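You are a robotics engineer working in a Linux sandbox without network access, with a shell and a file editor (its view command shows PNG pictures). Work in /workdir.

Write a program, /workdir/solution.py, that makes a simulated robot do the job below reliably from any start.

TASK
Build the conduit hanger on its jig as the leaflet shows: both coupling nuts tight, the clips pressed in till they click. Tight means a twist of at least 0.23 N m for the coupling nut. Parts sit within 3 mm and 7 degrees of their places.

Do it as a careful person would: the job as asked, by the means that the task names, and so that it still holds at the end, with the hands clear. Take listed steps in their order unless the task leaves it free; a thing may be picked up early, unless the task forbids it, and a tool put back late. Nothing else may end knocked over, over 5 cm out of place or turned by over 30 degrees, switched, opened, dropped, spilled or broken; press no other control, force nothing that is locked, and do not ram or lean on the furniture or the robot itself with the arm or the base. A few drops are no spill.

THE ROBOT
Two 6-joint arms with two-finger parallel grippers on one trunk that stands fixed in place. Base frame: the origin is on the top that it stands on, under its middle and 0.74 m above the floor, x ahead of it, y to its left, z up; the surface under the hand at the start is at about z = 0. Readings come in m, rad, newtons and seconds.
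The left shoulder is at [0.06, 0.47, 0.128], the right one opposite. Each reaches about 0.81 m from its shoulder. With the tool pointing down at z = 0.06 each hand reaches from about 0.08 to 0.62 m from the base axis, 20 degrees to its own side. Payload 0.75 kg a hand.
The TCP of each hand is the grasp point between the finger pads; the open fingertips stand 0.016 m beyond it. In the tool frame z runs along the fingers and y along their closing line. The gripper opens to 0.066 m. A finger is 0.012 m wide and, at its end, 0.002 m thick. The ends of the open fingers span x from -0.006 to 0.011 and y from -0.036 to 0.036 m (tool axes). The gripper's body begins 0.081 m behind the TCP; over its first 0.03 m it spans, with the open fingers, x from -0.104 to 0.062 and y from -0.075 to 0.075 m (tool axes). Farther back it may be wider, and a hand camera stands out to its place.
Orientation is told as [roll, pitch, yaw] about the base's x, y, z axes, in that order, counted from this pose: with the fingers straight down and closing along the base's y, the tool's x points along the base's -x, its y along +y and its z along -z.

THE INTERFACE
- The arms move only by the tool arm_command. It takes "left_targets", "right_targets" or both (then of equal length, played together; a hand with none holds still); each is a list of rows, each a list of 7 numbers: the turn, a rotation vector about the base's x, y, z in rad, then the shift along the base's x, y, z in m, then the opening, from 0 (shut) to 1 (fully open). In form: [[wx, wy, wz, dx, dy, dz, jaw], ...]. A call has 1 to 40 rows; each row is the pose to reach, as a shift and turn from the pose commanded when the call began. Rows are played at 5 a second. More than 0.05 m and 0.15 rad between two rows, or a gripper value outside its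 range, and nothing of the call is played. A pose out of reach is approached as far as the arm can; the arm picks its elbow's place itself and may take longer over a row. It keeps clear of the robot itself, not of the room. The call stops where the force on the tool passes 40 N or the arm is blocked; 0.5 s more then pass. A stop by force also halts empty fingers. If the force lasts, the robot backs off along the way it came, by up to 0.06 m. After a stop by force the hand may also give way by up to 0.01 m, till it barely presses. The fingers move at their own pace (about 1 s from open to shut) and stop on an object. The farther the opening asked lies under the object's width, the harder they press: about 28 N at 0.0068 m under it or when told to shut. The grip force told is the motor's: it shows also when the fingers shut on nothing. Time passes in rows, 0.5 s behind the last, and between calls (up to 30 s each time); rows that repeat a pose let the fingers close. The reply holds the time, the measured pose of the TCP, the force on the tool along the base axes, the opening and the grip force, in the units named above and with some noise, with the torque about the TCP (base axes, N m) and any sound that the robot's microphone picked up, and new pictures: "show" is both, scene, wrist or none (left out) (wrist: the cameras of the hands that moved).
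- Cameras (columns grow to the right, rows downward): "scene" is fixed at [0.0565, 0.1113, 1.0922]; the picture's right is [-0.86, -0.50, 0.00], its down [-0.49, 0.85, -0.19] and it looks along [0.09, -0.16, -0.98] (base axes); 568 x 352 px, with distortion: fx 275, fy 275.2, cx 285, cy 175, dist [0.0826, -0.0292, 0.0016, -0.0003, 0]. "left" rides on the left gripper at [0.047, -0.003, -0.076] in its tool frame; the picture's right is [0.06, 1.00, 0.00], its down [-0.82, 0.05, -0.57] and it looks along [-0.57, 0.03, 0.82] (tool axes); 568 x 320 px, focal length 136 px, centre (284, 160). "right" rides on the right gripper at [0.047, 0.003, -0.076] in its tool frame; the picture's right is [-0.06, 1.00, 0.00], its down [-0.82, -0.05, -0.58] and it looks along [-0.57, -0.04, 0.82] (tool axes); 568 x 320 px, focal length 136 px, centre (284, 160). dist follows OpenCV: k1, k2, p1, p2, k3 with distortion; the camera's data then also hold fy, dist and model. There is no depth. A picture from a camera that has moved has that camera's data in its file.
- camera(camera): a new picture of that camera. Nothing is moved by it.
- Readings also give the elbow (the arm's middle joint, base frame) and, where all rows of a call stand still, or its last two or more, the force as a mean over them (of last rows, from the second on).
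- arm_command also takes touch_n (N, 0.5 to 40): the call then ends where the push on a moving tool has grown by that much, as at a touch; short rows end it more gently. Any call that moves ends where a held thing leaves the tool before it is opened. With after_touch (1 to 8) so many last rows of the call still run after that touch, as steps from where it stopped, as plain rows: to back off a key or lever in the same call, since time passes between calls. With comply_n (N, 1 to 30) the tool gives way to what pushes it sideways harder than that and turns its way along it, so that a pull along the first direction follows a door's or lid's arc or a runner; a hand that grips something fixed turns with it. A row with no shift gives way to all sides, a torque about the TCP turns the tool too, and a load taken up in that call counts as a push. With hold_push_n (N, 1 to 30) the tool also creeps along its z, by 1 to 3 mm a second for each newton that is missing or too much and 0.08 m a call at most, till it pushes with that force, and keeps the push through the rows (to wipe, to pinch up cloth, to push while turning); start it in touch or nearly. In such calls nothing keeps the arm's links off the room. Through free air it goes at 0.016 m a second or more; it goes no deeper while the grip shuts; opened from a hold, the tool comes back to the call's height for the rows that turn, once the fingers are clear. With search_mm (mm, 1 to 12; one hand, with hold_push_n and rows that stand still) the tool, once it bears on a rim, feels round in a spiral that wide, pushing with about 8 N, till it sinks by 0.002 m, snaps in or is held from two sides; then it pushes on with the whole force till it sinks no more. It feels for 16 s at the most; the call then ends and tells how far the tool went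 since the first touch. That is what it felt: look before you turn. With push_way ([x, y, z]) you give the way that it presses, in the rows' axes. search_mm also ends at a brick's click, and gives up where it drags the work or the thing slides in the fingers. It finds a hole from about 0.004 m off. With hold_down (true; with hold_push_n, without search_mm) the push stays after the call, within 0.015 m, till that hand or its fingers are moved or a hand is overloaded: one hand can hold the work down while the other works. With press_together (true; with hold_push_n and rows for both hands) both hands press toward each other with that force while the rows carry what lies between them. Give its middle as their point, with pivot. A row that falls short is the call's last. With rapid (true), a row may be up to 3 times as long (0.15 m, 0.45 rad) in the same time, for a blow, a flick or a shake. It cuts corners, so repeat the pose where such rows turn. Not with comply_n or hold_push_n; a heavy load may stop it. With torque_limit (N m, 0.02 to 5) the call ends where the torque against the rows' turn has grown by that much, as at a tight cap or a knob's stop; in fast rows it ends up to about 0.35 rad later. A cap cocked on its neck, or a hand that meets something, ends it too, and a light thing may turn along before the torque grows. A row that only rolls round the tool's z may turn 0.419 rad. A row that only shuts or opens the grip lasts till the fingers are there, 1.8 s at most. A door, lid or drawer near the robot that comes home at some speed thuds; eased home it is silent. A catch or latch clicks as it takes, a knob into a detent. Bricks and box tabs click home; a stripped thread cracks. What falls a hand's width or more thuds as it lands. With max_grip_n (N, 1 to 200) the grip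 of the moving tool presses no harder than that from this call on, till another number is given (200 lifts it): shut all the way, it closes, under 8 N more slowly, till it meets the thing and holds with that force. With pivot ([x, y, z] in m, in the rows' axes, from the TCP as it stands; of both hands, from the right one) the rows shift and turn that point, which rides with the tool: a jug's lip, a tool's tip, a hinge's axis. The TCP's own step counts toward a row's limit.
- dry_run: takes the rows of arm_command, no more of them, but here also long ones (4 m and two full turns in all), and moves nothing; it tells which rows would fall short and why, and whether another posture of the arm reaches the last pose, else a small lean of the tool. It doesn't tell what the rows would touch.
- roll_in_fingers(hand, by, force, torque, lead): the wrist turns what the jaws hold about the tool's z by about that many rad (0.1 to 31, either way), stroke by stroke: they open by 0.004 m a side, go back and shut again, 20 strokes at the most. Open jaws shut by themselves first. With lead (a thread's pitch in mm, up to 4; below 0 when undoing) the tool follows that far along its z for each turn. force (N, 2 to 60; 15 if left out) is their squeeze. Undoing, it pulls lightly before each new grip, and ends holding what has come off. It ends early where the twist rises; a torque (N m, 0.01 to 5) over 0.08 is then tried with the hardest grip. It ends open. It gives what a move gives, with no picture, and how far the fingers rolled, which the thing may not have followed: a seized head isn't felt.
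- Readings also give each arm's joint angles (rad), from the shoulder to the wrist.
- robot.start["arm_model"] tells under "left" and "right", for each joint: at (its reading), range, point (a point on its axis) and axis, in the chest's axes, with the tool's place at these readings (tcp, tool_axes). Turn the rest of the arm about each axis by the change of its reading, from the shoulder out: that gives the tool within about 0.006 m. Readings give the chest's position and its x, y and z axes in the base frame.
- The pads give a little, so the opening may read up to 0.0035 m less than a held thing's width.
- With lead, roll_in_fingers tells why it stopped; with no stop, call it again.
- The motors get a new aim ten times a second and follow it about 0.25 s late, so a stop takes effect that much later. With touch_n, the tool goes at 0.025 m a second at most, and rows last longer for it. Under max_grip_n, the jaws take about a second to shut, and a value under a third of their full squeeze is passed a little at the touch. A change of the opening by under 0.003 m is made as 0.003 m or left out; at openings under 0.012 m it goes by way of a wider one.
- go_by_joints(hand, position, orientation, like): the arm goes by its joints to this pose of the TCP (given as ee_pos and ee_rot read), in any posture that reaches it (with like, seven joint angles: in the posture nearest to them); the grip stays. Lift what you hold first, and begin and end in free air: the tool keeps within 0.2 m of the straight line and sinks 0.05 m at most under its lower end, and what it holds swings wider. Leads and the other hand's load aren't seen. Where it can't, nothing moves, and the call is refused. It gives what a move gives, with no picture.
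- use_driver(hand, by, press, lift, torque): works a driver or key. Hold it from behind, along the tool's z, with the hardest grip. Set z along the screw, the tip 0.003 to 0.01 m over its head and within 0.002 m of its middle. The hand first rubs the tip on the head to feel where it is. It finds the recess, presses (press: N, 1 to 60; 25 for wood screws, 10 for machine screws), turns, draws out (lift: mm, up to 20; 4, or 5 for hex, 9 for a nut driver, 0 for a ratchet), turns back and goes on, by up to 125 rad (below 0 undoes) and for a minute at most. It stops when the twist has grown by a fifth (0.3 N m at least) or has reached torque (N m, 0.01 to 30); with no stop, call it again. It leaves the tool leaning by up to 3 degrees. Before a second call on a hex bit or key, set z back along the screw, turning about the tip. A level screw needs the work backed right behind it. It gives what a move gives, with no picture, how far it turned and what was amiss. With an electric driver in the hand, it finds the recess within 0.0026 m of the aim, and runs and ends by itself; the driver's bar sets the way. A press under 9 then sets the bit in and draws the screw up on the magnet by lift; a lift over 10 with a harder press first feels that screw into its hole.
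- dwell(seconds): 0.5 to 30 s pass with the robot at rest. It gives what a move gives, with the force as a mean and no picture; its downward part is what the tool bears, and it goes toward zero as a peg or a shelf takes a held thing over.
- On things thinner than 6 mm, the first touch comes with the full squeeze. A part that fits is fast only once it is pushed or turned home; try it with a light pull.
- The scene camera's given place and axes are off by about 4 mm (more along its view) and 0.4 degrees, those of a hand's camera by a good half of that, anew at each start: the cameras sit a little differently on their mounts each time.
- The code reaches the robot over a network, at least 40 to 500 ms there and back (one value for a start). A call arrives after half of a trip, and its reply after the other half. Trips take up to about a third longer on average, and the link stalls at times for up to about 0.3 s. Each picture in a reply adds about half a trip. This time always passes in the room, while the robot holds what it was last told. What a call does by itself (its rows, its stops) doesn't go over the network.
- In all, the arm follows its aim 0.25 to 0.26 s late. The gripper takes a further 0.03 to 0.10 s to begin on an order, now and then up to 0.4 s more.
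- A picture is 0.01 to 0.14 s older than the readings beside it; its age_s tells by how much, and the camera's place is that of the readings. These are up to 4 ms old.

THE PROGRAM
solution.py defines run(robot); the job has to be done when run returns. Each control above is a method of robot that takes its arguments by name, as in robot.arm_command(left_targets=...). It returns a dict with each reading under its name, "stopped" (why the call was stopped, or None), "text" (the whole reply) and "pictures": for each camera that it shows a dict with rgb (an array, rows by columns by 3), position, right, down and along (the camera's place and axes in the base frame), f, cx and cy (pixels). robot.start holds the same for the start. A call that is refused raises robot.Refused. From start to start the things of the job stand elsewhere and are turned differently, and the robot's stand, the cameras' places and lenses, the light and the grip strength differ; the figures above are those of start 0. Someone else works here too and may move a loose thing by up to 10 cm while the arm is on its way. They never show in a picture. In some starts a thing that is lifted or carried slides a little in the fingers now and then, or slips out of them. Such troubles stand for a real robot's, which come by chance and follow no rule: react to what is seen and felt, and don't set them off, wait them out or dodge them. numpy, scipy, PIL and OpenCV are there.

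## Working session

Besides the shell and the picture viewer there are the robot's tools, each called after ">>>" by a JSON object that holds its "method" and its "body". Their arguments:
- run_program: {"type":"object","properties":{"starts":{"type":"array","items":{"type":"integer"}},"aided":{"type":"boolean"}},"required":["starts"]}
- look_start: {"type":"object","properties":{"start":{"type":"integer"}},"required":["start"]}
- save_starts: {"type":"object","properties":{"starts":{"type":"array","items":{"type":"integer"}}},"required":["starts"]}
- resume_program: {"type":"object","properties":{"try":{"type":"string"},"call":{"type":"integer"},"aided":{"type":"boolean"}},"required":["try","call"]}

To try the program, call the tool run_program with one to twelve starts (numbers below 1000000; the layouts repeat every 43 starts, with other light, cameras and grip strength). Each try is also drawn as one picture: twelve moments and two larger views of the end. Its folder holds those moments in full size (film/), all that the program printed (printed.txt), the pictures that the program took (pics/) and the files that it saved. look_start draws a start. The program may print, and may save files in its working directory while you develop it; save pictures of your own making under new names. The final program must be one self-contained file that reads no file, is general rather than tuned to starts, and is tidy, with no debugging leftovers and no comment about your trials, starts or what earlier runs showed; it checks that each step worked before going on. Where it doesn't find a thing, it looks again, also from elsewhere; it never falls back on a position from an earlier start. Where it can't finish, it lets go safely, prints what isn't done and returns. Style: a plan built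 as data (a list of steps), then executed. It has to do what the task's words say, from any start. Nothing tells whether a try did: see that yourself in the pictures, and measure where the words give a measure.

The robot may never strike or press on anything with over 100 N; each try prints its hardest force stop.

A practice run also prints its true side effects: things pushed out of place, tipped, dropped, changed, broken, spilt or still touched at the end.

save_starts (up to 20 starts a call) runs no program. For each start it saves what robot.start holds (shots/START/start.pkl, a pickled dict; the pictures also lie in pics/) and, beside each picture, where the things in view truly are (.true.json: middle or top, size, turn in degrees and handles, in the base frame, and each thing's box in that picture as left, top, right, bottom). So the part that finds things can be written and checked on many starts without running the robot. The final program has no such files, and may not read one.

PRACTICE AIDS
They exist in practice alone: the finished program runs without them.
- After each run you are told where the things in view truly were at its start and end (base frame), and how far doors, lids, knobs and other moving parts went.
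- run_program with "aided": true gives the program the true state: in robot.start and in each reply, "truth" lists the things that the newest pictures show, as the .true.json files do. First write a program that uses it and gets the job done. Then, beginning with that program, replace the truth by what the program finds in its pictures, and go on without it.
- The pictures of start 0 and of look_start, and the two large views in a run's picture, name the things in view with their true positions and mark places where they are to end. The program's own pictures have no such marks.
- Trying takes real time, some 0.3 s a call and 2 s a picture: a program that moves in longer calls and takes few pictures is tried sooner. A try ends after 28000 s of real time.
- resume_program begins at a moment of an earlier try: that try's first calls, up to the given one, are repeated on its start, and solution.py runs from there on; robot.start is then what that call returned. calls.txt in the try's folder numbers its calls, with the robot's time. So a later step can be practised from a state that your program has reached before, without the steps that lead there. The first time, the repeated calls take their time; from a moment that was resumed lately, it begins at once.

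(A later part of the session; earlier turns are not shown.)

```bash
cd /workdir; cat src/d_arm.py src/e_grips.py
```

```text
# ---------------------------------------------------------------- one arm

FULL_GAP = 66 * MM
AIM_NOISE = np.array([1.0, 1.2, 1.6, 2.5, 2.5, 3.0]) * 1e-3
ERROR_DOUBT = np.r_[[0.035] * 3, [0.05] * 3, [0.004] * 3, [1.6 * MM] * 3, 0.001, 0.001]
POSTURE_DOUBT = spread_of(0.1, 0.1, 0.4, 0.4)


class Arm:
    """Moves one arm in true coordinates, making up for its joints' friction and for the errors of its readings."""

    def __init__(self, robot, side):
        self.robot, self.side = robot, side
        self.errors = np.zeros(len(ERROR_DOUBT))
        self.extra_lead, self.opening, self.aim = np.zeros((2, 6)), FULL_GAP, None
        self.held, self.grasp = None, np.eye(4)
        self.take(robot.start)
        shot = robot.start['pictures'][side]
        axes = Rotation.from_matrix(np.array([shot['right'], shot['down'], shot['along']]).T).as_matrix()
        self.told_mount = inverse(forward(self.q, side)) @ frame(axes, shot['position'])

    def take(self, reply):
        """Keep a reply's readings; the tool's pose is read more finely than the joints, so it sharpens them."""
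        self.reply, self.gap, flip = reply, reply[self.side + '_finger_gap'], -SIDE[self.side]
        q = np.array(reply[self.side + '_joint angles'])[[0, 1, 3, 4, 5, 6]] * [flip, 1, 1, flip, 1, flip]
        read = frame(Rotation.from_euler('xyz', reply[self.side + '_ee_rot']).as_matrix() @ FINGERS_DOWN,
                     reply[self.side + '_ee_pos'])
        weights = np.array([1, 1, 1, 10, 10, 10.0])
        self.q = q + np.linalg.lstsq(np.vstack([jacobian(q, self.side) * weights[:, None], np.eye(6)]),
                                     np.r_[step_to(read, forward(q, self.side)) * weights, np.zeros(6)], rcond=None)[0]

    def offsets(self, q, errors):
        return errors[:6] + np.r_[0, errors[12:], 0, 0, 0] * (gravity_torques(q, self.side) - [0, 6, 4, 0, 0, 0])

    def tool_at(self, q, errors):
        return forward(q + self.offsets(q, errors), self.side)

    def mount(self, errors):
        return nudged(self.told_mount, errors[6:12])

    @property
    def pose(self):
        return self.tool_at(self.q, self.errors)

    def joints(self, pose):
        q = joints_for(pose, self.side)
        return q - self.offsets(q, self.errors)

    def leads(self, q):
        """How far the aim must lie ahead of each joint to move it down (first row) or up (second row)."""
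        g = gravity_torques(q, self.side)
        sag = np.array([0, -3.5 - 2.3 * g[1], -1.5 * g[2], -10 * g[3], -5 * g[4], 0])
        friction = np.array([1.8, 7.5 + 1.35 * abs(g[1]), 6.0, 1.5, 3.0, 1.5])
        return np.array([sag - friction, sag + friction]) * 1e-3 + self.extra_lead

    def anchor(self):
        """Make the commanded pose known, in free air."""
        self.aim = self.q + self.leads(self.q).mean(0)
        pose = forward(self.aim, self.side)
        turn = Rotation.from_matrix(pose[:3, :3] @ FINGERS_DOWN).as_euler('xyz')
        self.take(self.robot.go_by_joints(hand=self.side, position=list(pose[:3, 3]), orientation=list(turn)))

    def play(self, aims, **options):
        """Command these joint aims, one row each, or more where they lie too far apart."""
        poses = [forward(self.aim, self.side)]
        for before, after in zip([self.aim] + aims, aims):
            step = step_to(forward(after, self.side), poses[-1])
            count = int(max(length(step[:3]) / 0.14, length(step[3:]) / 0.045)) + 1
            poses += [forward(before + (after - before) * (k + 1) / count, self.side) for k in range(count)]
        for first in range(0, len(poses) - 1, 40):
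            rows = [[*step_to(pose, poses[first]), self.opening / FULL_GAP] for pose in poses[first + 1:first + 41]]
            last = first + 41 >= len(poses)
            self.take(self.robot.arm_command(**{self.side + '_targets': rows}, **(options if last else {})))
            if self.reply['stopped'] or 'out of reach' in self.reply['text']:
                self.aim = self.q.copy()
                return False
        self.aim = aims[-1]
        return True

    def follow(self, path, rest=3, learn=True, **options):
        """Run through joint targets with the aim led by what friction and weight need; learn from the miss."""
        aims, before, lead, ways = [], self.q, self.aim - self.q, np.zeros(6, int)
        for q in path:
            moving, leads = abs(q - before) > 0.15 * AIM_NOISE, self.leads(q)
            ways = np.where(moving, np.sign(q - before), ways).astype(int)
            lead = np.where(ways > 0, leads[1], np.where(ways < 0, leads[0], np.clip(lead, *np.sort(leads, 0))))
            aims.append(q + lead)
            before = np.where(moving, q, before)
        done = self.play(aims + aims[-1:] * rest, **options)
        if done and learn and rest > 1:
            miss = (path[-1] - self.q) * (ways != 0)
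            sure = miss ** 2 / (miss ** 2 + (2.5 * AIM_NOISE) ** 2)
            for row, way in enumerate((-1, 1)):
                self.extra_lead[row] += miss * np.where(ways == way, 0.25 + 0.65 * sure, 0.1 + 0.6 * sure)
        return done

    def line(self, goal, start=None, pace=20 * MM):
        """Joint targets along the straight way to a pose."""
        start = self.pose if start is None else start
        step = step_to(goal, start)
        count = int(max(length(step[3:]) / pace, length(step[:3]) / 0.1)) + 1
        path = [self.joints(nudged(start, step * (k + 1) / count)) for k in range(count)]
        if np.isnan(path).any():
            raise Trouble('a straight move leaves the reach')
        return path

    def swing(self, start, goal):
        """Joint targets along the straight way in joint space."""
        poses = [forward(start + (goal - start) * t, self.side) for t in np.linspace(0, 1, 9)]
        steps = np.array([step_to(b, a) for a, b in zip(poses, poses[1:])])
        count = int(8 * max(np.linalg.norm(steps[:, :3], axis=1).max() / 0.13,
                            np.linalg.norm(steps[:, 3:], axis=1).max() / 0.038)) + 1
        return [start + (goal - start) * (k + 1) / count for k in range(count)]

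    def set_jaws(self, opening, **options):
        self.opening = float(np.clip(opening, 0, FULL_GAP))
        self.play([self.aim], **options)

    def picture(self):
        """What the hand's camera shows now; the last reply's picture serves if it has one."""
        shot = self.reply['pictures'].get(self.side)
        if shot is None:
            self.play([self.aim], show='wrist')
            shot = self.reply['pictures'][self.side]
        return Picture(shot, self.pose, self.mount(self.errors), self.gap)


class Calibration:
    """Finds both arms' reading errors and the jig's place from the jig's poses as the cameras saw them."""

    def __init__(self, arms, jig):
        self.arms, self.first_jig, self.sightings = list(arms), jig, []
        self.doubt = np.r_[ERROR_DOUBT, ERROR_DOUBT, 0.1, 0.03, 0.03]
        self.values, self.spread, self.jig = np.zeros(len(self.doubt)), np.diag(self.doubt ** 2), jig

    def errors(self, values, arm):
        return values[:-3].reshape(2, -1)[self.arms.index(arm)]

    def jig_at(self, values):
        return nudged(self.first_jig, np.r_[0, 0, values[-3:], 0])

    def in_camera(self, values, arm, q):
        errors = self.errors(values, arm)
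        return inverse(arm.tool_at(q, errors) @ arm.mount(errors)) @ self.jig_at(values)

    def expected_spread(self, arm, picture, point):
        """How far the jig may seem displaced from here, as a step about the given point."""
        def seen(values):
            return picture.pose @ self.in_camera(values, arm, arm.q) @ inverse(self.jig) @ shift(*point)
        slopes = np.array([step_to(seen(self.values + d), seen(self.values)) / 1e-5
                           for d in np.eye(len(self.values)) * 1e-5]).T
        return slopes @ self.spread @ slopes.T + posture_spread(picture, point)

    def add(self, arm, picture, fit, offset):
        """Take in a fit of something that sits at this offset on the jig."""
        unsure = np.linalg.inv(fit.information + np.eye(6)) * 2 + posture_spread(picture, fit.pose[:3, 3])
        self.sightings.append((arm, arm.q, picture.pose, fit.pose, offset, np.linalg.cholesky(np.linalg.inv(unsure)).T))

        def misfit(values):
            misses = [weight @ step_to(camera @ self.in_camera(values, who, q) @ place, seen)
                      for who, q, camera, seen, place, weight in self.sightings]
            return np.r_[np.concatenate([m / (1 + m @ m / 60) ** 0.25 for m in misses]), values / self.doubt]
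        result = least_squares(misfit, self.values, x_scale=self.doubt, max_nfev=6)
        self.values, self.spread = result.x, np.linalg.inv(result.jac.T @ result.jac)
        self.jig = self.jig_at(self.values)
        for each in self.arms:
            each.errors = self.errors(self.values, each)


def posture_spread(picture, point):
    """The camera's own unsteadiness, as a step about a point that it looks at."""
    return spread_about(POSTURE_DOUBT, np.eye(3), picture.pose[:3, 3], point)


# ---------------------------------------------------------------- the hand and its grips

TIP, PAD_MIDDLE, PAD_HALF = 17.7 * MM, 3.4 * MM, 5.9 * MM
SPARE_GAP, BACK_OFF = 14 * MM, 45 * MM
PITCHES = np.radians([0, 15, -15, 30, -30, 37, -37, 45, -45, 53, -53, -60])


def spread_over(*ranges):
    """A grid of points from (first, last, count) ranges."""
    return np.array(list(itertools.product(*(np.linspace(*r) for r in ranges))))


def finger_points():
    """Points on both shut fingers, which taper toward their tips."""
    points = np.vstack([spread_over((-2.5 - 16 * t, 9.2 + 13 * t, 3), (6 * t, 2 + 22 * t, 2), (17.7 - 63 * t, 0, 1))
                        for t in (0, 0.1, 0.2, 0.35, 0.5, 0.7, 1)]) * MM + [0, 1e-6, 0]
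    return np.vstack([points, points * [1, -1, 1]])


FINGERS = finger_points()
PALM = np.vstack([spread_over((-24, 30, 4), (-66, 66, 8), (-50, 0, 1)),
                  spread_over((-45, 64, 6), (-75, 75, 8), (-81, 0, 1)),
                  spread_over((-109, -65, 3), (-45, 45, 6), (-98, 0, 1)),
                  spread_over((-109, 64, 2), (-45, 45, 5), (-120, -150, 2)),
                  spread_over((-45, 45, 2), (-75, 75, 2), (-110, -140, 2)),
                  spread_over((-50, 50, 2), (-45, 45, 3), (-175, -245, 3))]) * MM
FINGER_BALLS = np.array([[1, 4, -24, 15], [1, -4, -24, 15], [2, 20, -90, 17], [2, -20, -90, 17]]) * MM
PALM_BALLS = np.array([[35, 0, -90, 14], [-76, 0, -122, 22], [3, 70, -83, 1], [3, -70, -83, 1], [-4, 0, -161, 37],
                       [-16, 0, -108, 36]]) * MM


def placed(tools, points):
    """Tool-frame points for a stack of tool poses."""
    return points @ tools[:, :3, :3].transpose(0, 2, 1) + tools[:, None, :3, 3]


def opened(points, gaps):
    """Points on the shut fingers, moved apart for each gap."""
    return points + np.sign(points) * [0, 0.5, 0] * np.reshape(gaps, (-1, 1, 1))


def turns_about_z(count):
    return [rot_z(2 * np.pi * k / count) for k in range(count)]


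class Kind:
    """A sort of part: how it can rest on a level top, which turns leave it the same, and how it can be gripped.

    A pinch is (index of the rest, turn of the closing line in degrees, then in mm: width, height of the fingertips,
    offset from the part's middle, and last a cost). Each gives a grip at every pitch of the hand. Skewed pinches
    hold the part less surely; they only serve to fetch it out of a tight corner.
    """

    def __init__(self, name, rests, turns, pinches, fetching=(), either_way_up=False, steepest=46, threaded=False,
                 floor=0.0):
        self.name, self.solid, self.threaded, self.floor = name, SOLIDS[name], threaded, floor
        self.rests = [self.resting(turn) for turn in rests]
        flips = [np.eye(3), rot_x(np.pi)] if either_way_up else [np.eye(3)]
        middle = shift(*self.solid.centre)
        self.twins = np.array([middle @ frame(turn @ flip) @ inverse(middle)
                               for turn in turns_about_z(turns) for flip in flips])
        skewed = [(rest, turn, self.extent(rest, turn), low, 0, 3.0) for rest, low in fetching for turn in range(15, 180, 15)]
        grips = [(inverse(self.rests[pinch[0]]) @ frame(rot_z(pinch[1] * DEG)) @ self.grip(pinch[3] * MM, pinch[4] * MM, pitch, yaw),
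                  pinch[2] * MM, pinch[5], pinch[0] if pinch in skewed else -1)
                 for pinch in pinches + skewed if pinch[2] < 59 for pitch in PITCHES for yaw in (0, np.pi)]
        if threaded:
            grips.append((tool_pose([0, 0, 16 * MM + TIP], np.pi / 2), 17 * MM, 0.0, -1))
        self.grips, self.widths, self.costs, self.only_rest = (np.array(column) for column in zip(*grips))
        self.finishing = (-self.grips[:, 2, 2] > np.cos(steepest * DEG)) & (self.only_rest < 0)
        if threaded:
            self.finishing[:-1] = False
        self.skin = self.solid.points[self.solid.rank < 150 / len(self.solid.points)]

    def resting(self, turn):
        place = -turn @ self.solid.centre
        return frame(turn, [place[0], place[1], -(self.solid.corners @ turn.T)[:, 2].min()])

    def rest_of(self, pose):
        """The index of the rest that a pose is nearest to."""
        return np.argmax([(rest[2, :3] @ (pose @ self.twins)[:, 2, :3].T).max() for rest in self.rests])

    def extent(self, rest, turn):
        return 2 * abs(carry(frame(rot_z(-turn * DEG)) @ self.rests[rest], self.solid.corners)[:, 1]).max() / MM

    @staticmethod
    def grip(low, offset, pitch, yaw):
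        """The tool's pose with the lower corner of its fingertips at this height, closing along y."""
        turn = tool_pose([0, 0, 0], yaw, pitch)
        corner = PAD_MIDDLE - PAD_HALF * np.clip(pitch / (30 * DEG), -1, 1)
        lowest = carry(turn, [[PAD_MIDDLE + way * PAD_HALF, 0, TIP] for way in (1, -1)])[:, 2].min()
        return shift(offset - carry(turn, [corner, 0, TIP])[0], 0, low - lowest) @ turn


def clip_kind(name, radius, middle):
    offset = middle - SOLIDS[name].centre[2] / MM
    return Kind(name, [np.eye(3), rot_y(np.pi / 2) @ rot_z(np.pi / 2), rot_y(np.pi / 2), rot_x(np.pi)], 2,
                [(0, 0, 22, 10.7, 0, 0.0), (0, 90, 2 * radius, middle - 7, 0, 0.3), (1, 0, 2 * radius, 4, offset, 0.0),
                 (1, 0, 2 * radius, 11, offset, 0.5), (2, 0, 22, 8, -6, 0.3), (3, 90, 2 * radius, 3, 0, 0.3)],
                [(1, 6)])


KINDS = {kind.name: kind for kind in (
    Kind('bolt', [np.eye(3), rot_y(94.8 * DEG)], 6, [(0, 0, 10, 27, 0, 0.0), (0, 30, 10, 27, 0, 0.0),
                                                     (1, 0, 10, 1.5, 6, 0.3)]),
    Kind('square washer', [np.eye(3)], 4, [(0, 0, 41, 1.5, 0, 0.0)], either_way_up=True, floor=14 * MM),
    Kind('strut', [np.eye(3)], 2, [(0, 0, 41, 7, 0, 0.0), (0, 0, 41, 7, 18, 2.0)]),
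    Kind('saddle washer', [np.eye(3), rot_y(np.pi / 2), rot_x(np.pi), rot_x(np.pi / 2)], 2,
         [(0, 0, 52, 5, 0, 0.0), (0, 90, 40, 11.8, 0, 0.3), (1, 0, 52, 18, 0, 0.3), (2, 0, 52, 2, 0, 0.3),
          (3, 90, 40, 36, 0, 0.5)], [(0, 5)]),
    Kind('coupling nut', [np.eye(3), rot_y(np.pi / 2)], 6, [(0, 90, 17, 14, 0, 0.0), (1, 0, 19.6, 2, 0, 0.0)], [(1, 2)],
         either_way_up=True, threaded=True),
    clip_kind('small clip', 15.5, 28), clip_kind('large clip', 19, 31.5))}
```

```bash
cd /workdir; cat src/f_bench.py
```

```text
# ---------------------------------------------------------------- what stands on the table

CELL, MAP_CORNER, MAP_SHAPE = 2 * MM, np.array([-0.3, -0.85]), (600, 850)
LEAFLET_WIDTH, LEAFLET_DEPTH, LEAFLET_HEIGHT = 0.42, 0.193, 0.265
CLUTTER_HEIGHT = 15 * MM


def cells(points):
    index = ((points[..., :2] - MAP_CORNER) / CELL + 0.5).astype(int)
    return index[..., 0].clip(0, MAP_SHAPE[0] - 1), index[..., 1].clip(0, MAP_SHAPE[1] - 1)


def widened(image, radius):
    size = 2 * round(radius / CELL) + 1
    return cv2.dilate(image, cv2.getStructuringElement(cv2.MORPH_ELLIPSE, (size, size)))


def footprint(points):
    """A map of the points' convex hull."""
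    mask = np.zeros(MAP_SHAPE, np.uint8)
    cv2.fillConvexPoly(mask, cv2.convexHull(np.stack(cells(points)[::-1], 1).astype(np.int32)), 1)
    return mask > 0


def rooms(points, *maps):
    """The least height of each set of points over each height map."""
    index = np.ravel_multi_index(cells(points), MAP_SHAPE)
    return [(points[..., 2] - heights.take(index)).min(-1) for heights in maps]


class Part:
    def __init__(self, kind, pose):
        self.kind, self.pose, self.fitted, self.studied = kind, pose, False, False

    @property
    def middle(self):
        return carry(self.pose, self.kind.solid.centre)

    @property
    def item(self):
        return self.kind.solid, self.pose


class Relief:
    """Height maps of the obstacles, widened by little, more and much."""

    def __init__(self, bench, without=None):
        heights = np.zeros(MAP_SHAPE, np.float32)
        for solid, pose in bench.items(without) + bench.board():
            for prism in solid.prisms:
                corners = carry(pose, np.vstack(prism.rings))
                mask = footprint(corners)
                heights[mask] = np.maximum(heights[mask], corners[:, 2].max())
        self.tight, self.roomy, self.wide = (np.maximum(widened(heights, r * MM), bench.tall) for r in (2, 8, 16))
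        self.doubtful = np.maximum(self.roomy, bench.clutter * np.float32(CLUTTER_HEIGHT))

    def cost(self, tools, gaps):
        """For tool poses: nothing in the open, more near obstacles, infinite where the hand would touch."""
        touching, near, unsure = rooms(placed(tools, opened(FINGERS, gaps)), self.tight, self.roomy, self.doubtful)
        palm_touching, palm_near, palm_unsure = rooms(placed(tools, PALM), self.roomy, self.wide, self.doubtful)
        cost = 0.5 * (near < 0.7 * MM) + 0.5 * (palm_near < 14 * MM) + 1.0 * (unsure < 0.7 * MM) + (palm_unsure < 8 * MM)
        return np.where((touching > 0.7 * MM) & (palm_touching > 6 * MM), cost, np.inf)


class Bench:
    """What is known of the table: the jig, the parts, the leaflet and where other things lie."""

    def __init__(self):
        self.jig, self.parts, self.leaflet = None, [], None
        self.tall, self.clutter = np.zeros(MAP_SHAPE, np.float32), np.zeros(MAP_SHAPE, bool)

    def board(self):
        return [] if self.jig is None else [(BOARD, self.jig)]

    def pockets(self):
        return [] if self.jig is None else [(POCKET, self.jig @ shift(x)) for x in (-HALF_SPAN, HALF_SPAN)]

    def items(self, without=None):
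        return self.pockets() + [part.item for part in self.parts if part is not without]

    def stand_leaflet(self, pose):
        """The leaflet stands like a tent, with its ridge along the y of its pose."""
        places = np.moveaxis(np.indices(MAP_SHAPE), 0, -1) * CELL + MAP_CORNER
        across, along = np.moveaxis(abs((places - pose[:2, 3]) @ pose[:2, :2]), -1, 0)
        heights = LEAFLET_HEIGHT * (1 - across / (LEAFLET_DEPTH / 2)) * (along < LEAFLET_WIDTH / 2)
        self.leaflet, self.tall = pose, widened(heights.clip(0).astype(np.float32), 14 * MM)

    def free_spots(self, relief, count=9):
        """The barest places in the middle of the table, spread out."""
        taken = (relief.tight > 0) | self.clutter
        distance = ndimage.distance_transform_edt(~taken) * CELL
        spots = spread_over((0.16, 0.46, 16), (-0.34, 0.34, 35))
        merit, chosen = np.minimum(distance[cells(spots)], 0.07) - 0.06 * abs(spots[:, 1]), []
        for _ in range(count):
            chosen.append(spots[merit.argmax()])
            merit[np.linalg.norm(spots - chosen[-1], axis=1) < 0.09] = -1
        return chosen


# ---------------------------------------------------------------- which postures the arms can take

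def body_room(side, tools, q, gaps):
    """About how much nearer the robot lets the hand come to the arm's foot, its upper arm and the trunk."""
    balls = np.hstack([placed(tools, opened(FINGER_BALLS[:, :3], gaps)), placed(tools, PALM_BALLS[:, :3])])
    lean, near = q[:, 1] + 0.31, balls - shoulder(side)
    upper = np.stack([np.sin(lean) * np.cos(q[:, 0]), np.sin(lean) * np.sin(q[:, 0]), np.cos(lean)], 1)[:, None]
    along = (near * upper).sum(2, keepdims=True).clip(0, length(UPPER_ARM))
    ahead, aside = near[..., 0].clip(0), abs(near[..., 1])
    out = np.max([ahead, aside, (ahead + aside) / np.sqrt(2)], 0) - 0.115
    distances = [np.maximum(out, 0.25 * out + balls[..., 2] - 0.095), np.linalg.norm(near - along * upper, axis=2) - 0.055,
                 np.linalg.norm(balls[..., :2], axis=2) - 0.059]
    return (np.min(distances, 0) - np.r_[FINGER_BALLS[:, 3], PALM_BALLS[:, 3]]).min(1)


def posture_cost(arm, tools, gaps):
    """For tool poses: nothing at ease, more near a limit of the arm, infinite beyond it."""
    q = joints_for(tools, arm.side) - arm.errors[:6]
    inward = -SIDE[arm.side] * q[:, 0]
    with np.errstate(invalid='ignore'):
        margins = np.array([(1.325 - inward) / 0.08, (inward + 1.12) / 0.08, (1.18 - q[:, 1]) / 0.1, (q[:, 2] - 0.5) / 0.4,
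                            (3.0 - q[:, 2]) / 0.1, (2.6 - abs(q[:, 3])) / 0.6, (q[:, 4] - 0.3) / 0.3, (2.15 - q[:, 4]) / 0.15,
                            (2.93 - abs(q[:, 5])) / 0.3, (body_room(arm.side, tools, q, gaps) + 8 * MM) / (30 * MM),
                            (SIDE[arm.side] * tools[:, 1, 3] + 0.3) / 0.01])
        return np.where((margins > 0).all(0), 1.5 * ((1 - margins).clip(0) ** 2).sum(0), np.inf)


def clear_way(arm, relief, postures):
    """Whether the hand and what it holds pass freely along straight joint moves through these postures."""
    q = np.array([step for a, b in zip(postures, postures[1:])
                  for step in np.linspace(a, b, 3 + int(abs(b - a) @ [40, 40, 30, 14, 14, 8]))])
    tools = np.array([arm.tool_at(each, arm.errors) for each in q])
    ends = np.minimum(*(np.linalg.norm(tools[:, :2, 3] - tools[k, :2, 3], axis=1) + 0.1 * abs(q - q[k])[:, 3:].sum(1)
                        for k in (0, -1)))
    away, gap = ends > 8 * MM, max(arm.gap, arm.opening)
    hand = opened(FINGERS, gap)[0]
    if arm.held:
        hand = np.vstack([hand, carry(arm.grasp, arm.held.kind.skin)])
    hand = placed(tools[away], np.vstack([hand, PALM]))
    floor = np.maximum(relief.wide, CLUTTER_HEIGHT)
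    return (rooms(hand, floor)[0] > 8 * MM).all() and (body_room(arm.side, tools[away], q[away], gap) > 0).all()


def route(arm, relief, goal):
    """Joint targets that lead to a pose: straight if that is free, else lifted, else by way of the open middle."""
    start, end = arm.pose, arm.joints(goal)
    for detour, height in itertools.product((None, 0.3, 0.12), (0, 0.02, 0.04, 0.06, 0.09, 0.12, 0.16, 0.2)):
        level = min(start[2, 3], goal[2, 3]) + height
        postures = [arm.q] + [lifted(arm, pose, level - pose[2, 3]) for pose in (start, goal)] + [end]
        if detour:
            middle = arm.joints(tool_pose([0.31, detour * SIDE[arm.side], max(level, 0.14)]))
            postures.insert(2, np.r_[middle[:5], (arm.q[5] + end[5]) / 2])
        if clear_way(arm, relief, postures):
            return [q for a, b in zip(postures, postures[1:]) if abs(b - a).max() > 5e-3
                    for q in arm.swing(a, b) + [b]][:-1] or [end]
    raise Trouble('no free way for the %s arm' % arm.side)


def lifted(arm, pose, rise):
    """The posture for a pose raised straight up, or as nearly so as the arm allows."""
    inward = (np.array([0.3, 0.25 * SIDE[arm.side], 0]) - pose[:3, 3]) * [1, 1, 0]
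    rise = max(rise, 0)
    poses = np.array([shift(*(UP * rise * up + inward / length(inward) * rise * across)) @ pose
                      for up in (1, 0.6, 0.3) for across in (0, 0.3, 0.6)])
    usable = np.isfinite(posture_cost(arm, poses, arm.opening))
    return arm.joints(poses[usable.argmax()] if usable.any() else pose)


# ---------------------------------------------------------------- how to get a part to its place

REGRIP_COST = 3.0


class Choices:
    """For a part at one of several equal poses: the cost of each grip by each arm, and the tool's pose for it."""

    def __init__(self, arms, kind, poses, relief, usable=True, headroom=20 * MM):
        tools = (np.array(poses)[:, None, None] @ kind.twins[:, None] @ kind.grips).reshape(-1, len(kind.grips), 4, 4)
        level = (tools[..., 2, 2] < -np.cos(62 * DEG)) & (abs(tools[..., 2, 1]) < np.sin(24 * DEG)) & usable
        costs = np.full((len(arms), *level.shape), np.inf)
        gaps = np.broadcast_to(kind.widths + SPARE_GAP, level.shape)[level]
        near = tools[level]
        back, above = near @ shift(z=-BACK_OFF), shift(z=headroom) @ near
        reach = np.array([posture_cost(arm, np.vstack([near, back, above]), np.tile(gaps, 3)).reshape(3, -1).max(0)
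                          for arm in arms])
        some = np.isfinite(reach).any(0)
        reach[:, some] += np.max([relief.cost(near[some] @ shift(z=-share * BACK_OFF), gaps[some])
                                  for share in (0, 0.5)], 0)
        costs[:, level] = reach + 1.2 * (1 + near[:, 2, 2]) + 6 * near[:, 2, 1] ** 2
        self.costs, self.tools = costs.min(1) + kind.costs / 2, tools[costs.argmin(1), np.arange(len(kind.grips))]


class Transfer:
    """One pick and place: the arm, the part's pose in its grip, and the pose where the part is to be let go."""

    def __init__(self, arm, kind, grip, first_tool, last_tool, final):
        self.arm, self.width, self.skewed, self.final = arm, kind.widths[grip], kind.only_rest[grip] >= 0, final
        self.grasp = inverse(kind.grips[grip])
        self.source, self.target = first_tool @ self.grasp, last_tool @ self.grasp


def stages(arms, kind, spot, relief, usable):
    """The ways to put a part down at a spot between two grips."""
    for index, rest in enumerate(kind.rests[:2]):
        period = 2 * np.pi / sum((rest @ twin @ inverse(rest))[2, 2] > 0.999 for twin in kind.twins)
        for yaw in np.arange(0, period - 0.01, np.pi / (12 if kind.solid.radius > 0.1 else 6)):
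            pose = frame(rot_z(yaw), [*spot, 0]) @ rest
            under = cells(carry(pose, kind.skin))
            if not relief.wide[under].any() and not relief.doubtful[under].any():
                yield Choices(arms, kind, [pose], relief, usable & np.isin(kind.only_rest, (-1, index)))


def first_grips(arms, part, relief):
    kind = part.kind
    return Choices(arms, kind, [part.pose], relief, np.isin(kind.only_rest, (-1, kind.rest_of(part.pose))))


def next_transfer(arms, bench, part, goals, shunned=(), aside=False):
    """The first pick and place of the cheapest sequence that brings a part to one of its goal poses.

    With aside, that first one takes the part to a bare spot elsewhere.
    """
    kind, relief = part.kind, Relief(bench, part)
    start = first_grips(arms, part, relief)
    for tool in shunned:
        start.costs += 5.0 * (abs(start.tools - tool)[..., :3, :3].max((-1, -2)) < 0.2)
    ends = [Choices(arms, kind, goals, relief, kind.finishing, headroom=40 * MM)]
    usable = (kind.only_rest < 0) | (start.costs.min(0) < start.costs.min() + 0.5)
    spots = ([] if aside else [part.middle[:2]]) + bench.free_spots(relief)
    for tried in range(len(spots) + 1):
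        costs, onward = np.array([end.costs for end in ends]), np.r_[0, np.full(len(ends) - 1, np.inf)]
        for _ in range(4):
            holding = (costs + onward[:, None, None]).min(0)
            onward[1:] = (costs[1:] + np.where(kind.only_rest < 0, holding, np.inf)).min((1, 2)) + REGRIP_COST
        onward[0] = np.inf if aside else 0
        totals = start.costs + costs + onward[:, None, None]
        if tried == len(spots) or totals.min() <= start.costs.min() + REGRIP_COST + 0.6 * tried:
            break
        ends += stages(arms, kind, spots[tried], relief, usable)
    if not np.isfinite(totals.min()):
        raise Trouble('no grip brings the %s to its place' % kind.name)
    end, arm, grip = np.unravel_index(totals.argmin(), totals.shape)
    return Transfer(arms[arm], kind, grip, start.tools[arm, grip], ends[end].tools[arm, grip], end == 0)
```

```bash
cd /workdir; cat src/g_looking.py src/i_handling.py exp0.py exp.py rec.py
```

```text
# ---------------------------------------------------------------- looking at things

ALONE = np.eye(4)
PARKING = {side: tool_pose([0.27, 0.5 * way, 0.22]) for side, way in SIDE.items()}


def yaws_of(kind, rest, step):
    """Turns about the upright, this far apart, that make a resting part look different."""
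    period = 2 * np.pi / sum((rest @ twin @ inverse(rest))[2, 2] > 0.999 for twin in kind.twins)
    return np.arange(0, period - 0.01, step)


def recognise(pictures, kinds, place, reach, others):
    """The best of all ways that one of these kinds could rest near a place: (merit, kind, fit)."""
    radius = max(kind.solid.radius for kind in kinds)
    patch = Patch(pictures, kinds[0].solid.ink, [*place[:2], 12 * MM], 1.2 * radius + reach + 18 * MM, max(MM, radius / 50))
    if not patch.views:
        return 0.0, kinds[0], None
    guesses = [(*patch.match([(kind.solid, ALONE)], frame(rot_z(yaw), [*place[:2], kind.floor]) @ rest, reach), kind)
               for kind in kinds for rest in kind.rests for yaw in yaws_of(kind, rest, min(20 * DEG, 0.008 / radius))]
    guesses.sort(key=lambda guess: -guess[0])
    results = []
    for merit, pose, kind in guesses[:3]:
        middle = carry(pose, kind.solid.centre)
        spread = spread_about(spread_of(0.2, min(7, 0.15 / radius), 1.5, 1), np.eye(3), middle, pose[:3, 3])
        fit = Fit(pictures, [(kind.solid, ALONE)], pose, spread, others)
        results.append((merit + fit.support, kind, fit))
    return max(results, key=lambda result: result[0])


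def viewpoints(point):
    """Tool poses from which the hand's camera has a point in its free view, and the camera's offset from it."""
    tools = []
    for yaw, pitch, distance, aside in itertools.product(np.arange(12) * np.pi / 6, np.radians([0, -22, 22, -42, 42]),
                                                         (0.14, 0.18, 0.24, 0.31), (0, -0.5, 0.5)):
        tools.append(tool_pose(point, yaw, pitch) @ shift(0.12 * distance - 0.047, aside * distance, 0.076 - distance))
    tools = np.array(tools)
    return tools, placed(tools, np.array([[0.047, 0, -0.076]]))[:, 0] - point


class Looker:
    """Both arms and what they know of the table; moves them safely and takes pictures."""

    def __init__(self, robot):
        self.robot, self.bench = robot, Bench()
        self.arms = [Arm(robot, side) for side in SIDE]
        for arm in self.arms:
            arm.anchor()

    def move(self, arm, path, **options):
        """Follow joint targets; if the arm is stopped, ease it off and raise Trouble."""
        if arm.follow(path, **options):
            return
        reason = arm.reply['stopped'] or 'a pose was out of reach'
        arm.follow(arm.swing(arm.q, lifted(arm, arm.pose, 15 * MM)), rest=1)
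        arm.anchor()
        raise Trouble(reason)

    def travel(self, arm, goal, **options):
        """Go to a pose by a free way, with the other arm parked."""
        for other in self.arms:
            if other is not arm and length(other.pose[:3, 3] - PARKING[other.side][:3, 3]) > 0.04:
                self.move(other, route(other, Relief(self.bench, other.held), PARKING[other.side]), rest=0)
        self.move(arm, route(arm, Relief(self.bench, arm.held), goal), **options)

    def view_costs(self, arm, point, earlier):
        tools, offsets = viewpoints(point)
        distances = np.linalg.norm(offsets, axis=1)
        ways = offsets / distances[:, None]
        costs = posture_cost(arm, tools, FULL_GAP) + 12 * distances + 3 * (0.85 - ways[:, 2]).clip(0)
        for picture in earlier:
            before = picture.pose[:3, 3] - point
            costs += 9 * (ways @ before / length(before) - 0.75).clip(0)
        some, relief = np.isfinite(costs), Relief(self.bench)
        sights = point + offsets[some, None] * np.linspace(0.25, 1, 8)[:, None]
        costs[some] += (relief.cost(shift(z=-18 * MM) @ tools[some], FULL_GAP) + 3 * (rooms(sights, relief.tight)[0] < 0)
                        + 0.25 * abs(joints_for(tools[some], arm.side) - arm.q).max(1))
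        return tools, costs

    def look_at(self, point, earlier=(), arm=None):
        """A close picture of a point, from another side than the earlier ones: (arm, picture)."""
        arms = self.arms if arm is None else [arm]
        tools, costs = zip(*(self.view_costs(each, point, earlier) for each in arms))
        costs = np.array(costs) + [[0.6 * (length(each.pose[:3, 3] - point) > 0.25)] for each in arms]
        for which, index in zip(*np.unravel_index(np.argsort(costs, None)[:4], costs.shape)):
            if np.isfinite(costs[which, index]):
                arms[which].opening = FULL_GAP
                try:
                    self.travel(arms[which], tools[which][index], rest=2, show='wrist')
                    return arms[which], arms[which].picture()
                except Trouble:
                    continue
        raise Trouble('a place cannot be looked at')

    def two_looks(self, point, arm=None):
        arm, first = self.look_at(point, arm=arm)
        return [first, self.look_at(point, [first], arm)[1]]

    def study(self, part):
        """Find how a loose part lies, from close by."""
        pictures, others, solid = self.two_looks(part.middle), self.bench.items(part), part.kind.solid
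        merit, kind, fit = recognise(pictures, [part.kind], part.middle, 14 * MM, others)
        middle = carry(fit.pose, solid.centre)
        free = Fit(pictures, [(solid, ALONE)], fit.pose,
                   spread_about(spread_of(min(7, 0.15 / solid.radius), 3, 2, 4), np.eye(3), middle, fit.pose[:3, 3]), others)
        print('study', kind.name, kind.rest_of(fit.pose), '%.2f %.2f %.2f' % (merit - fit.support, fit.support, free.support), step_to(free.pose, fit.pose) * 1e3, fit.pose[2, 3] * 1e3)
        part.pose, part.studied = (free if free.support > 1.15 * fit.support else fit).pose, True


# ---------------------------------------------------------------- handling the parts

IN_HAND = np.diag(np.r_[np.array([0.7, 3, 0.7]) * DEG, np.array([1.5, 0.4, 1.5]) * MM] ** 2)
PADS = np.array([PAD_MIDDLE, 0, TIP - 5 * MM])


class Handler(Looker):
    """Picks parts up, puts them down and fits them."""

    def go_straight(self, arm, goal, pace=12 * MM, **options):
        self.move(arm, arm.line(goal, pace=pace), **options)

    def take(self, part, transfer):
        arm, solid, others = transfer.arm, part.kind.solid, self.bench.items(part)
        arm.opening = min(FULL_GAP, transfer.width + SPARE_GAP)
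        pose = transfer.source
        self.travel(arm, pose @ inverse(transfer.grasp) @ shift(z=-BACK_OFF), show='wrist')
        spread = spread_about(spread_of(0.3, min(3, 0.1 / solid.radius), 2, 0.5), np.eye(3), part.middle, pose[:3, 3])
        fit = Fit([arm.picture()], [(solid, ALONE)], pose, spread, others)
        print(' take', arm.side, 'pitch %.0f w %.0f' % (np.degrees(np.arcsin(-(fit.pose @ inverse(transfer.grasp))[2, 0])), transfer.width * 1e3), '%.2f' % fit.support, step_to(fit.pose, pose) * 1e3, end=' ')
        part.pose = fit.pose
        tool = part.pose @ inverse(transfer.grasp)
        self.go_straight(arm, tool)
        if length(step_to(tool, arm.pose)[3:]) > 1.5 * MM:
            self.go_straight(arm, tool, learn=False)
        print('miss', step_to(arm.pose, tool)[3:] * 1e3, end=' ')
        arm.grasp = transfer.grasp.copy()
        arm.grasp[:3, 3] += (step_to(tool, arm.pose)[3:] @ tool[:3, :3]) * [1, 0, 1]
        arm.set_jaws(0)
        print('gap %.1f' % (arm.gap * 1e3))
        arm.held = part
        self.go_straight(arm, shift(z=20 * MM) @ arm.pose, rest=1)

    def see_held(self, arm, picture, doubt=1.0):
        """Update how the held part sits between the fingers."""
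        pose, solid = arm.pose @ arm.grasp, arm.held.kind.solid
        spread = spread_about(IN_HAND * doubt ** 2, arm.pose[:3, :3], carry(arm.pose, PADS), pose[:3, 3])
        fit = Fit([picture], [(solid, ALONE)], pose, spread, self.bench.items(arm.held))
        new = inverse(arm.pose) @ fit.pose
        print('  held %.2f %d' % (fit.support, fit.count), step_to(new, arm.grasp) * 1e3, end=' ')
        arm.grasp = new

    def let_go(self, arm, pose, spare=SPARE_GAP):
        part, arm.held = arm.held, None
        part.pose = pose
        arm.set_jaws(arm.gap + spare)
        self.go_straight(arm, arm.pose @ shift(z=-BACK_OFF), show='wrist', learn=False)
        spread = spread_about(spread_of(0.3, min(4, 0.1 / part.kind.solid.radius), 1.5, 0.5), np.eye(3), part.middle, pose[:3, 3])
        fit = Fit([arm.picture()], [(part.kind.solid, ALONE)], pose, spread, self.bench.items(part))
        print(' left %.2f' % fit.support, step_to(fit.pose, pose) * 1e3); tell(arm, part)
        part.pose = fit.pose

    def put_down(self, transfer):
        arm = transfer.arm
        self.travel(arm, shift(z=20 * MM) @ transfer.target @ inverse(arm.grasp), show='wrist')
        self.see_held(arm, arm.picture())
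        self.go_straight(arm, shift(z=-1 * MM) @ transfer.target @ inverse(arm.grasp), pace=5 * MM, learn=False)
        self.let_go(arm, transfer.target)

    def align(self, transfer, base, members, entry):
        """Bring the held part to just above where it enters; return the seat's pose as seen from here."""
        arm, part = transfer.arm, transfer.arm.held
        offset = inverse(base) @ transfer.target
        under = Relief(self.bench, part).wide[cells(carry(transfer.target, part.kind.skin))].max()
        rise = max(under - transfer.target[2, 3], entry) + 10 * MM
        self.travel(arm, shift(z=rise) @ transfer.target @ inverse(arm.grasp), show='wrist')
        for look in range(5):
            picture = arm.picture()
            self.see_held(arm, picture, 1.0 if look == 0 else 0.3)
            fit = Fit([picture], members, base, posture_spread(picture, base[:3, 3]), [(part.kind.solid, arm.pose @ arm.grasp)])
            hover = shift(z=entry + 2.5 * MM) @ fit.pose @ offset
            miss = step_to(hover, arm.pose @ arm.grasp)
            print('seat %.2f %d' % (fit.support, fit.count), step_to(fit.pose, base)[2:] * 1e3, 'miss', miss * 1e3)
            if look and length(miss[3:5]) + abs(miss[2]) * min(part.kind.solid.radius, HALF_SPAN) * 0.5 < 0.6 * MM:
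                break
            self.go_straight(arm, hover @ inverse(arm.grasp), pace=8 * MM, show='wrist')
        return fit.pose @ offset

def blobs(picture, ink, least=25):
    mask = ((picture.ink(ink) > 127) & picture.free).astype(np.uint8)
    for contour in cv2.findContours(mask, cv2.RETR_EXTERNAL, cv2.CHAIN_APPROX_NONE)[0]:
        if cv2.contourArea(contour) >= least: yield contour[:, 0].astype(float)
def find_jig(picture):
    spots = []
    for c in blobs(picture, 'dark', 120):
        (x, y), sides, _ = cv2.minAreaRect((picture.on_level(c, TRAY_FLOOR)[:, :2] / MM).astype(np.float32))
        if 38 < min(sides) and max(sides) < 75: spots.append(np.array([x, y]) * MM)
    best = min(itertools.combinations(spots, 2), key=lambda p: abs(length(p[0] - p[1]) - .25))
    a, b = sorted(best, key=lambda p: -p[1]); return frame(rot_z(np.arctan2(*(b - a)[::-1])), np.r_[(a + b) / 2, 0])
POCKETS = [(POCKET, shift(x)) for x in (-HALF_SPAN, HALF_SPAN)]
def go(a, T, **k): return a.follow(a.swing(a.q, a.joints(T)), **k)
def aimed(a, point, yaw, pitch, dist):
    T = tool_pose([0, 0, 0], yaw * DEG, pitch * DEG); T[:3, 3] = point - T[:3, :3] @ [0.047 - 0.12 * dist, 0, dist - 0.076]; return T
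def calibrate(arms, a, cal=None):
    s = SIDE[a.side]; go(a, tool_pose([0.24, 0.14 * s, 0.18]), show='wrist'); p = a.picture(); jig = find_jig(p)
    cal = cal or Calibration(arms, jig)
    f = Fit([p], POCKETS, jig, spread_of(2, 1, 3, 6)); cal.add(a, p, f, np.eye(4))
    for yaw, pitch, dist in ((-70, 0, .17), (-120, -25, .19), (-40, 30, .2), (60, 0, .17), (100, -20, .2), (0, -30, .2), (0, 0, .16)):
        P = carry(cal.jig, [-HALF_SPAN * s, 0, TRAY_FLOOR]); T = aimed(a, P, yaw * s, pitch, dist); q = a.joints(T)
        if np.isnan(q).any() or abs(q[0]) > 1.3 or abs(q[5]) > 2.85 or q[4] > 2.1 or q[2] < .5: continue
        go(a, T, show='wrist'); p = a.picture(); off = shift(-HALF_SPAN * s); sp = cal.expected_spread(a, p, (cal.jig @ off)[:3, 3])
        f = Fit([p], [(m, inverse(off) @ o) for m, o in POCKETS], cal.jig @ off, sp); print('%.2f' % f.support, end=' '); cal.add(a, p, f, off)
    print(a.errors[:6] * 1e3)
    return cal
import os, pickle
NAMES={'hex bolt':'bolt','slotted strut':'strut','small conduit clip':'small clip','large conduit clip':'large clip'}
def tell(a, part):
    ts = [t for t in a.reply.get('truth', []) if NAMES.get(t['name'], t['name']) == part.kind.name]
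    if ts: t = min(ts, key=lambda t: length(np.array(t['centre']) - part.middle)); print('   truth', (np.array(t['centre']) * 1e3).astype(int), t['yaw'], t['tilt'], 'mine', part.middle * 1e3)
ST=[('bolt',-125,18,6.4),('bolt',125,18,6.4),('square washer',-125,27.1,39),('square washer',125,27.1,39),('strut',0,30.4,16.6),('saddle washer',-125,40.8,14.6),('saddle washer',125,40.8,14.6),('coupling nut',-125,64,2),('coupling nut',125,64,2),('small clip',-75,42.4,9),('large clip',-25,42.4,9),('large clip',25,42.4,9),('small clip',75,42.4,9)]
def dump(h, k):
    r = h.robot; h.robot = None
    for a in h.arms: a.robot = None
    rs = [a.reply for a in h.arms]
    for a in h.arms: a.reply = {'pictures': {}}
    pickle.dump(([a.__dict__ | {'held': None} for a in h.arms], h.bench.jig, h.bench.leaflet, np.packbits(h.bench.clutter), [(p.kind.name, p.pose, p.fitted, p.studied) for p in h.bench.parts]), open('state%d.pkl' % k, 'wb')); h.robot = r
    for a, x in zip(h.arms, rs): a.robot = r; a.reply = x
    print('== step', k, 'call', r.n, 'cpu %.0f' % _tm.process_time())
def undump(robot, data):
    arms, jig, leaflet, clutter, parts = pickle.loads(data); h = Handler.__new__(Handler); h.robot = robot; h.bench = b = Bench(); h.arms = []
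    for d in arms: a = Arm.__new__(Arm); a.__dict__ = d; a.robot = robot; a.take(robot.start); h.arms.append(a)
    b.jig = jig; b.stand_leaflet(leaflet); b.clutter = np.unpackbits(clutter).reshape(MAP_SHAPE) > 0
    for n, pose, f, s in parts: p = Part(KINDS[n], pose); p.fitted, p.studied = f, s; b.parts.append(p)
    return h
def begin(robot):
    h = Handler(robot); a, b = h.arms
    go(b, PARKING['right'], rest=0); cal = calibrate(h.arms, a); go(a, PARKING['left'], rest=0); calibrate(h.arms, b, cal); h.bench.jig = cal.jig
    for t in {tuple(t['centre']): t for t in robot.start['truth']}.values():
        n = NAMES.get(t['name'], t['name']); P = frame(rot_z(t['yaw'] * DEG), t['centre'])
        if n in KINDS: k = KINDS[n]; h.bench.parts.append(Part(k, frame(rot_z(t['yaw'] * DEG + (t['tilt'] > 45) * np.pi / 2), [*t['centre'][:2], k.floor]) @ k.rests[int(t['tilt'] > 45)]))
        if 'leaflet' in n: h.bench.stand_leaflet(P @ frame(rot_z(np.pi / 2)))
        if n in ('spanner', 'clip holder', 'washer holder'): h.bench.clutter |= footprint(carry(P, np.c_[rectangle(*t['size'][:2]), np.zeros(4)]))
    return h
def info(a): return '%s f %s t %s' % (a.reply['stopped'], a.reply[a.side + '_wrist_force'], [l for l in a.reply['text'].split('\n') if not l.startswith(('left_', 'right_', 'time', 'chest', 'truth'))][:3])
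def fit_in(h, tr, x, entry):
    a = tr.arm; part = a.held; base = h.bench.jig @ shift(x); items = [it for it in h.bench.items(part) if abs(carry(inverse(base), it[1][:3, 3])[0]) < .03 or it[0] is SOLIDS['strut'] or part.kind.name == 'strut']
    members = [(s, inverse(base) @ p) for s, p in items]
    for attempt in range(4):
        seat = h.align(tr, base, members, entry); T = seat @ inverse(a.grasp)
        if part.kind.threaded:
            a.follow(a.line(shift(z=-.002) @ T, pace=.003), learn=False, show='wrist'); print(' on', step_to(a.pose, T) * 1e3, info(a)); tell(a, part)
            for k in range(3):
                r = h.robot.roll_in_fingers(hand=a.side, by=30, force=20, torque=.35, lead=1.5); a.take(r); print(' roll', r['time_s'], step_to(a.pose, T) * 1e3, a.gap, info(a)); tell(a, part)
            a.aim = a.q.copy(); a.opening = a.gap; a.gap = .017; h.let_go(a, shift(z=-.0072) @ seat); a.anchor(); return
        depth = max(entry - .006, -.001) if entry > .01 else -.001
        a.follow(a.line(shift(z=depth) @ T, pace=.003), learn=False); lag = step_to(a.pose, shift(z=depth) @ T); print(' in', lag * 1e3, info(a))
        if 'clip' in part.kind.name:
            for d in (.005, .012, .022, .035):
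                a.follow(a.line(shift(z=-d) @ T, pace=.003), learn=False, show='wrist'); print(' push', d, step_to(a.pose, T) * 1e3, info(a)); h.see_held(a, a.picture())
                if 'click' in a.reply['text']: break
            a.follow(a.line(T, pace=.005), learn=False); break
        if lag[5] < .0035:
            if depth > 0: a.follow(a.line(shift(z=-.001) @ T, pace=.005), learn=False); print(' home', step_to(a.pose, T) * 1e3, info(a))
            break
    h.let_go(a, shift(z=-.0027 * ('square' in part.kind.name)) @ seat); part.pose = shift(z=-.0027 * ('square' in part.kind.name)) @ tr.target
def run(robot):
    np.set_printoptions(precision=1, suppress=True, linewidth=200, formatter={'float': lambda x: '%.1f' % x if abs(x) < 10 else '%.0f' % x})
    h = undump(robot, STATE) if FIRST else begin(robot)
    for k, (name, x, z, entry) in list(enumerate(ST))[FIRST:LAST]:
        dump(h, k); goal = h.bench.jig @ shift(x * MM, 0, z * MM); part = min([p for p in h.bench.parts if p.kind.name == name and not p.fitted], key=lambda p: length(p.middle - goal[:3, 3]))
        h.study(part)
        for n in range(5):
            tr = next_transfer(h.arms, h.bench, part, [goal] + [goal @ frame(rot_z(a * DEG)) for a in (20, 40) if part.kind.threaded]); lead = tr.arm.extra_lead.copy()
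            h.take(part, tr)
            if tr.final: fit_in(h, tr, x * MM, entry * MM); part.fitted = True
            else: h.put_down(tr)
            if name == 'strut': tr.arm.extra_lead = lead
            if tr.final: break
    dump(h, LAST)


import pickle as _pk, time as _tm
class Recorder:
    def __init__(s, robot): s.r=robot; s.start=robot.start; s.Refused=robot.Refused; s.f=open('log.pkl','wb'); s.n=0; s.put('start',{},robot.start)
    def put(s,name,k,r):
        r=dict(r); r['pictures']={c:{**p,'rgb':cv2.imencode('.png',p['rgb'],[cv2.IMWRITE_PNG_COMPRESSION,1])[1]} for c,p in r['pictures'].items()}
        _pk.dump((name,k,r),s.f); s.f.flush()
    def __getattr__(s,name):
        def call(**k):
            s.n+=1
            try: r=getattr(s.r,name)(**k)
            except s.r.Refused as e: s.put(name,k,{'refused':str(e),'pictures':{}}); raise
            s.put(name,k,r); return r
        return call
_run=run
def run(robot): _run(Recorder(robot)); print('cpu %.0f'%_tm.process_time())
```

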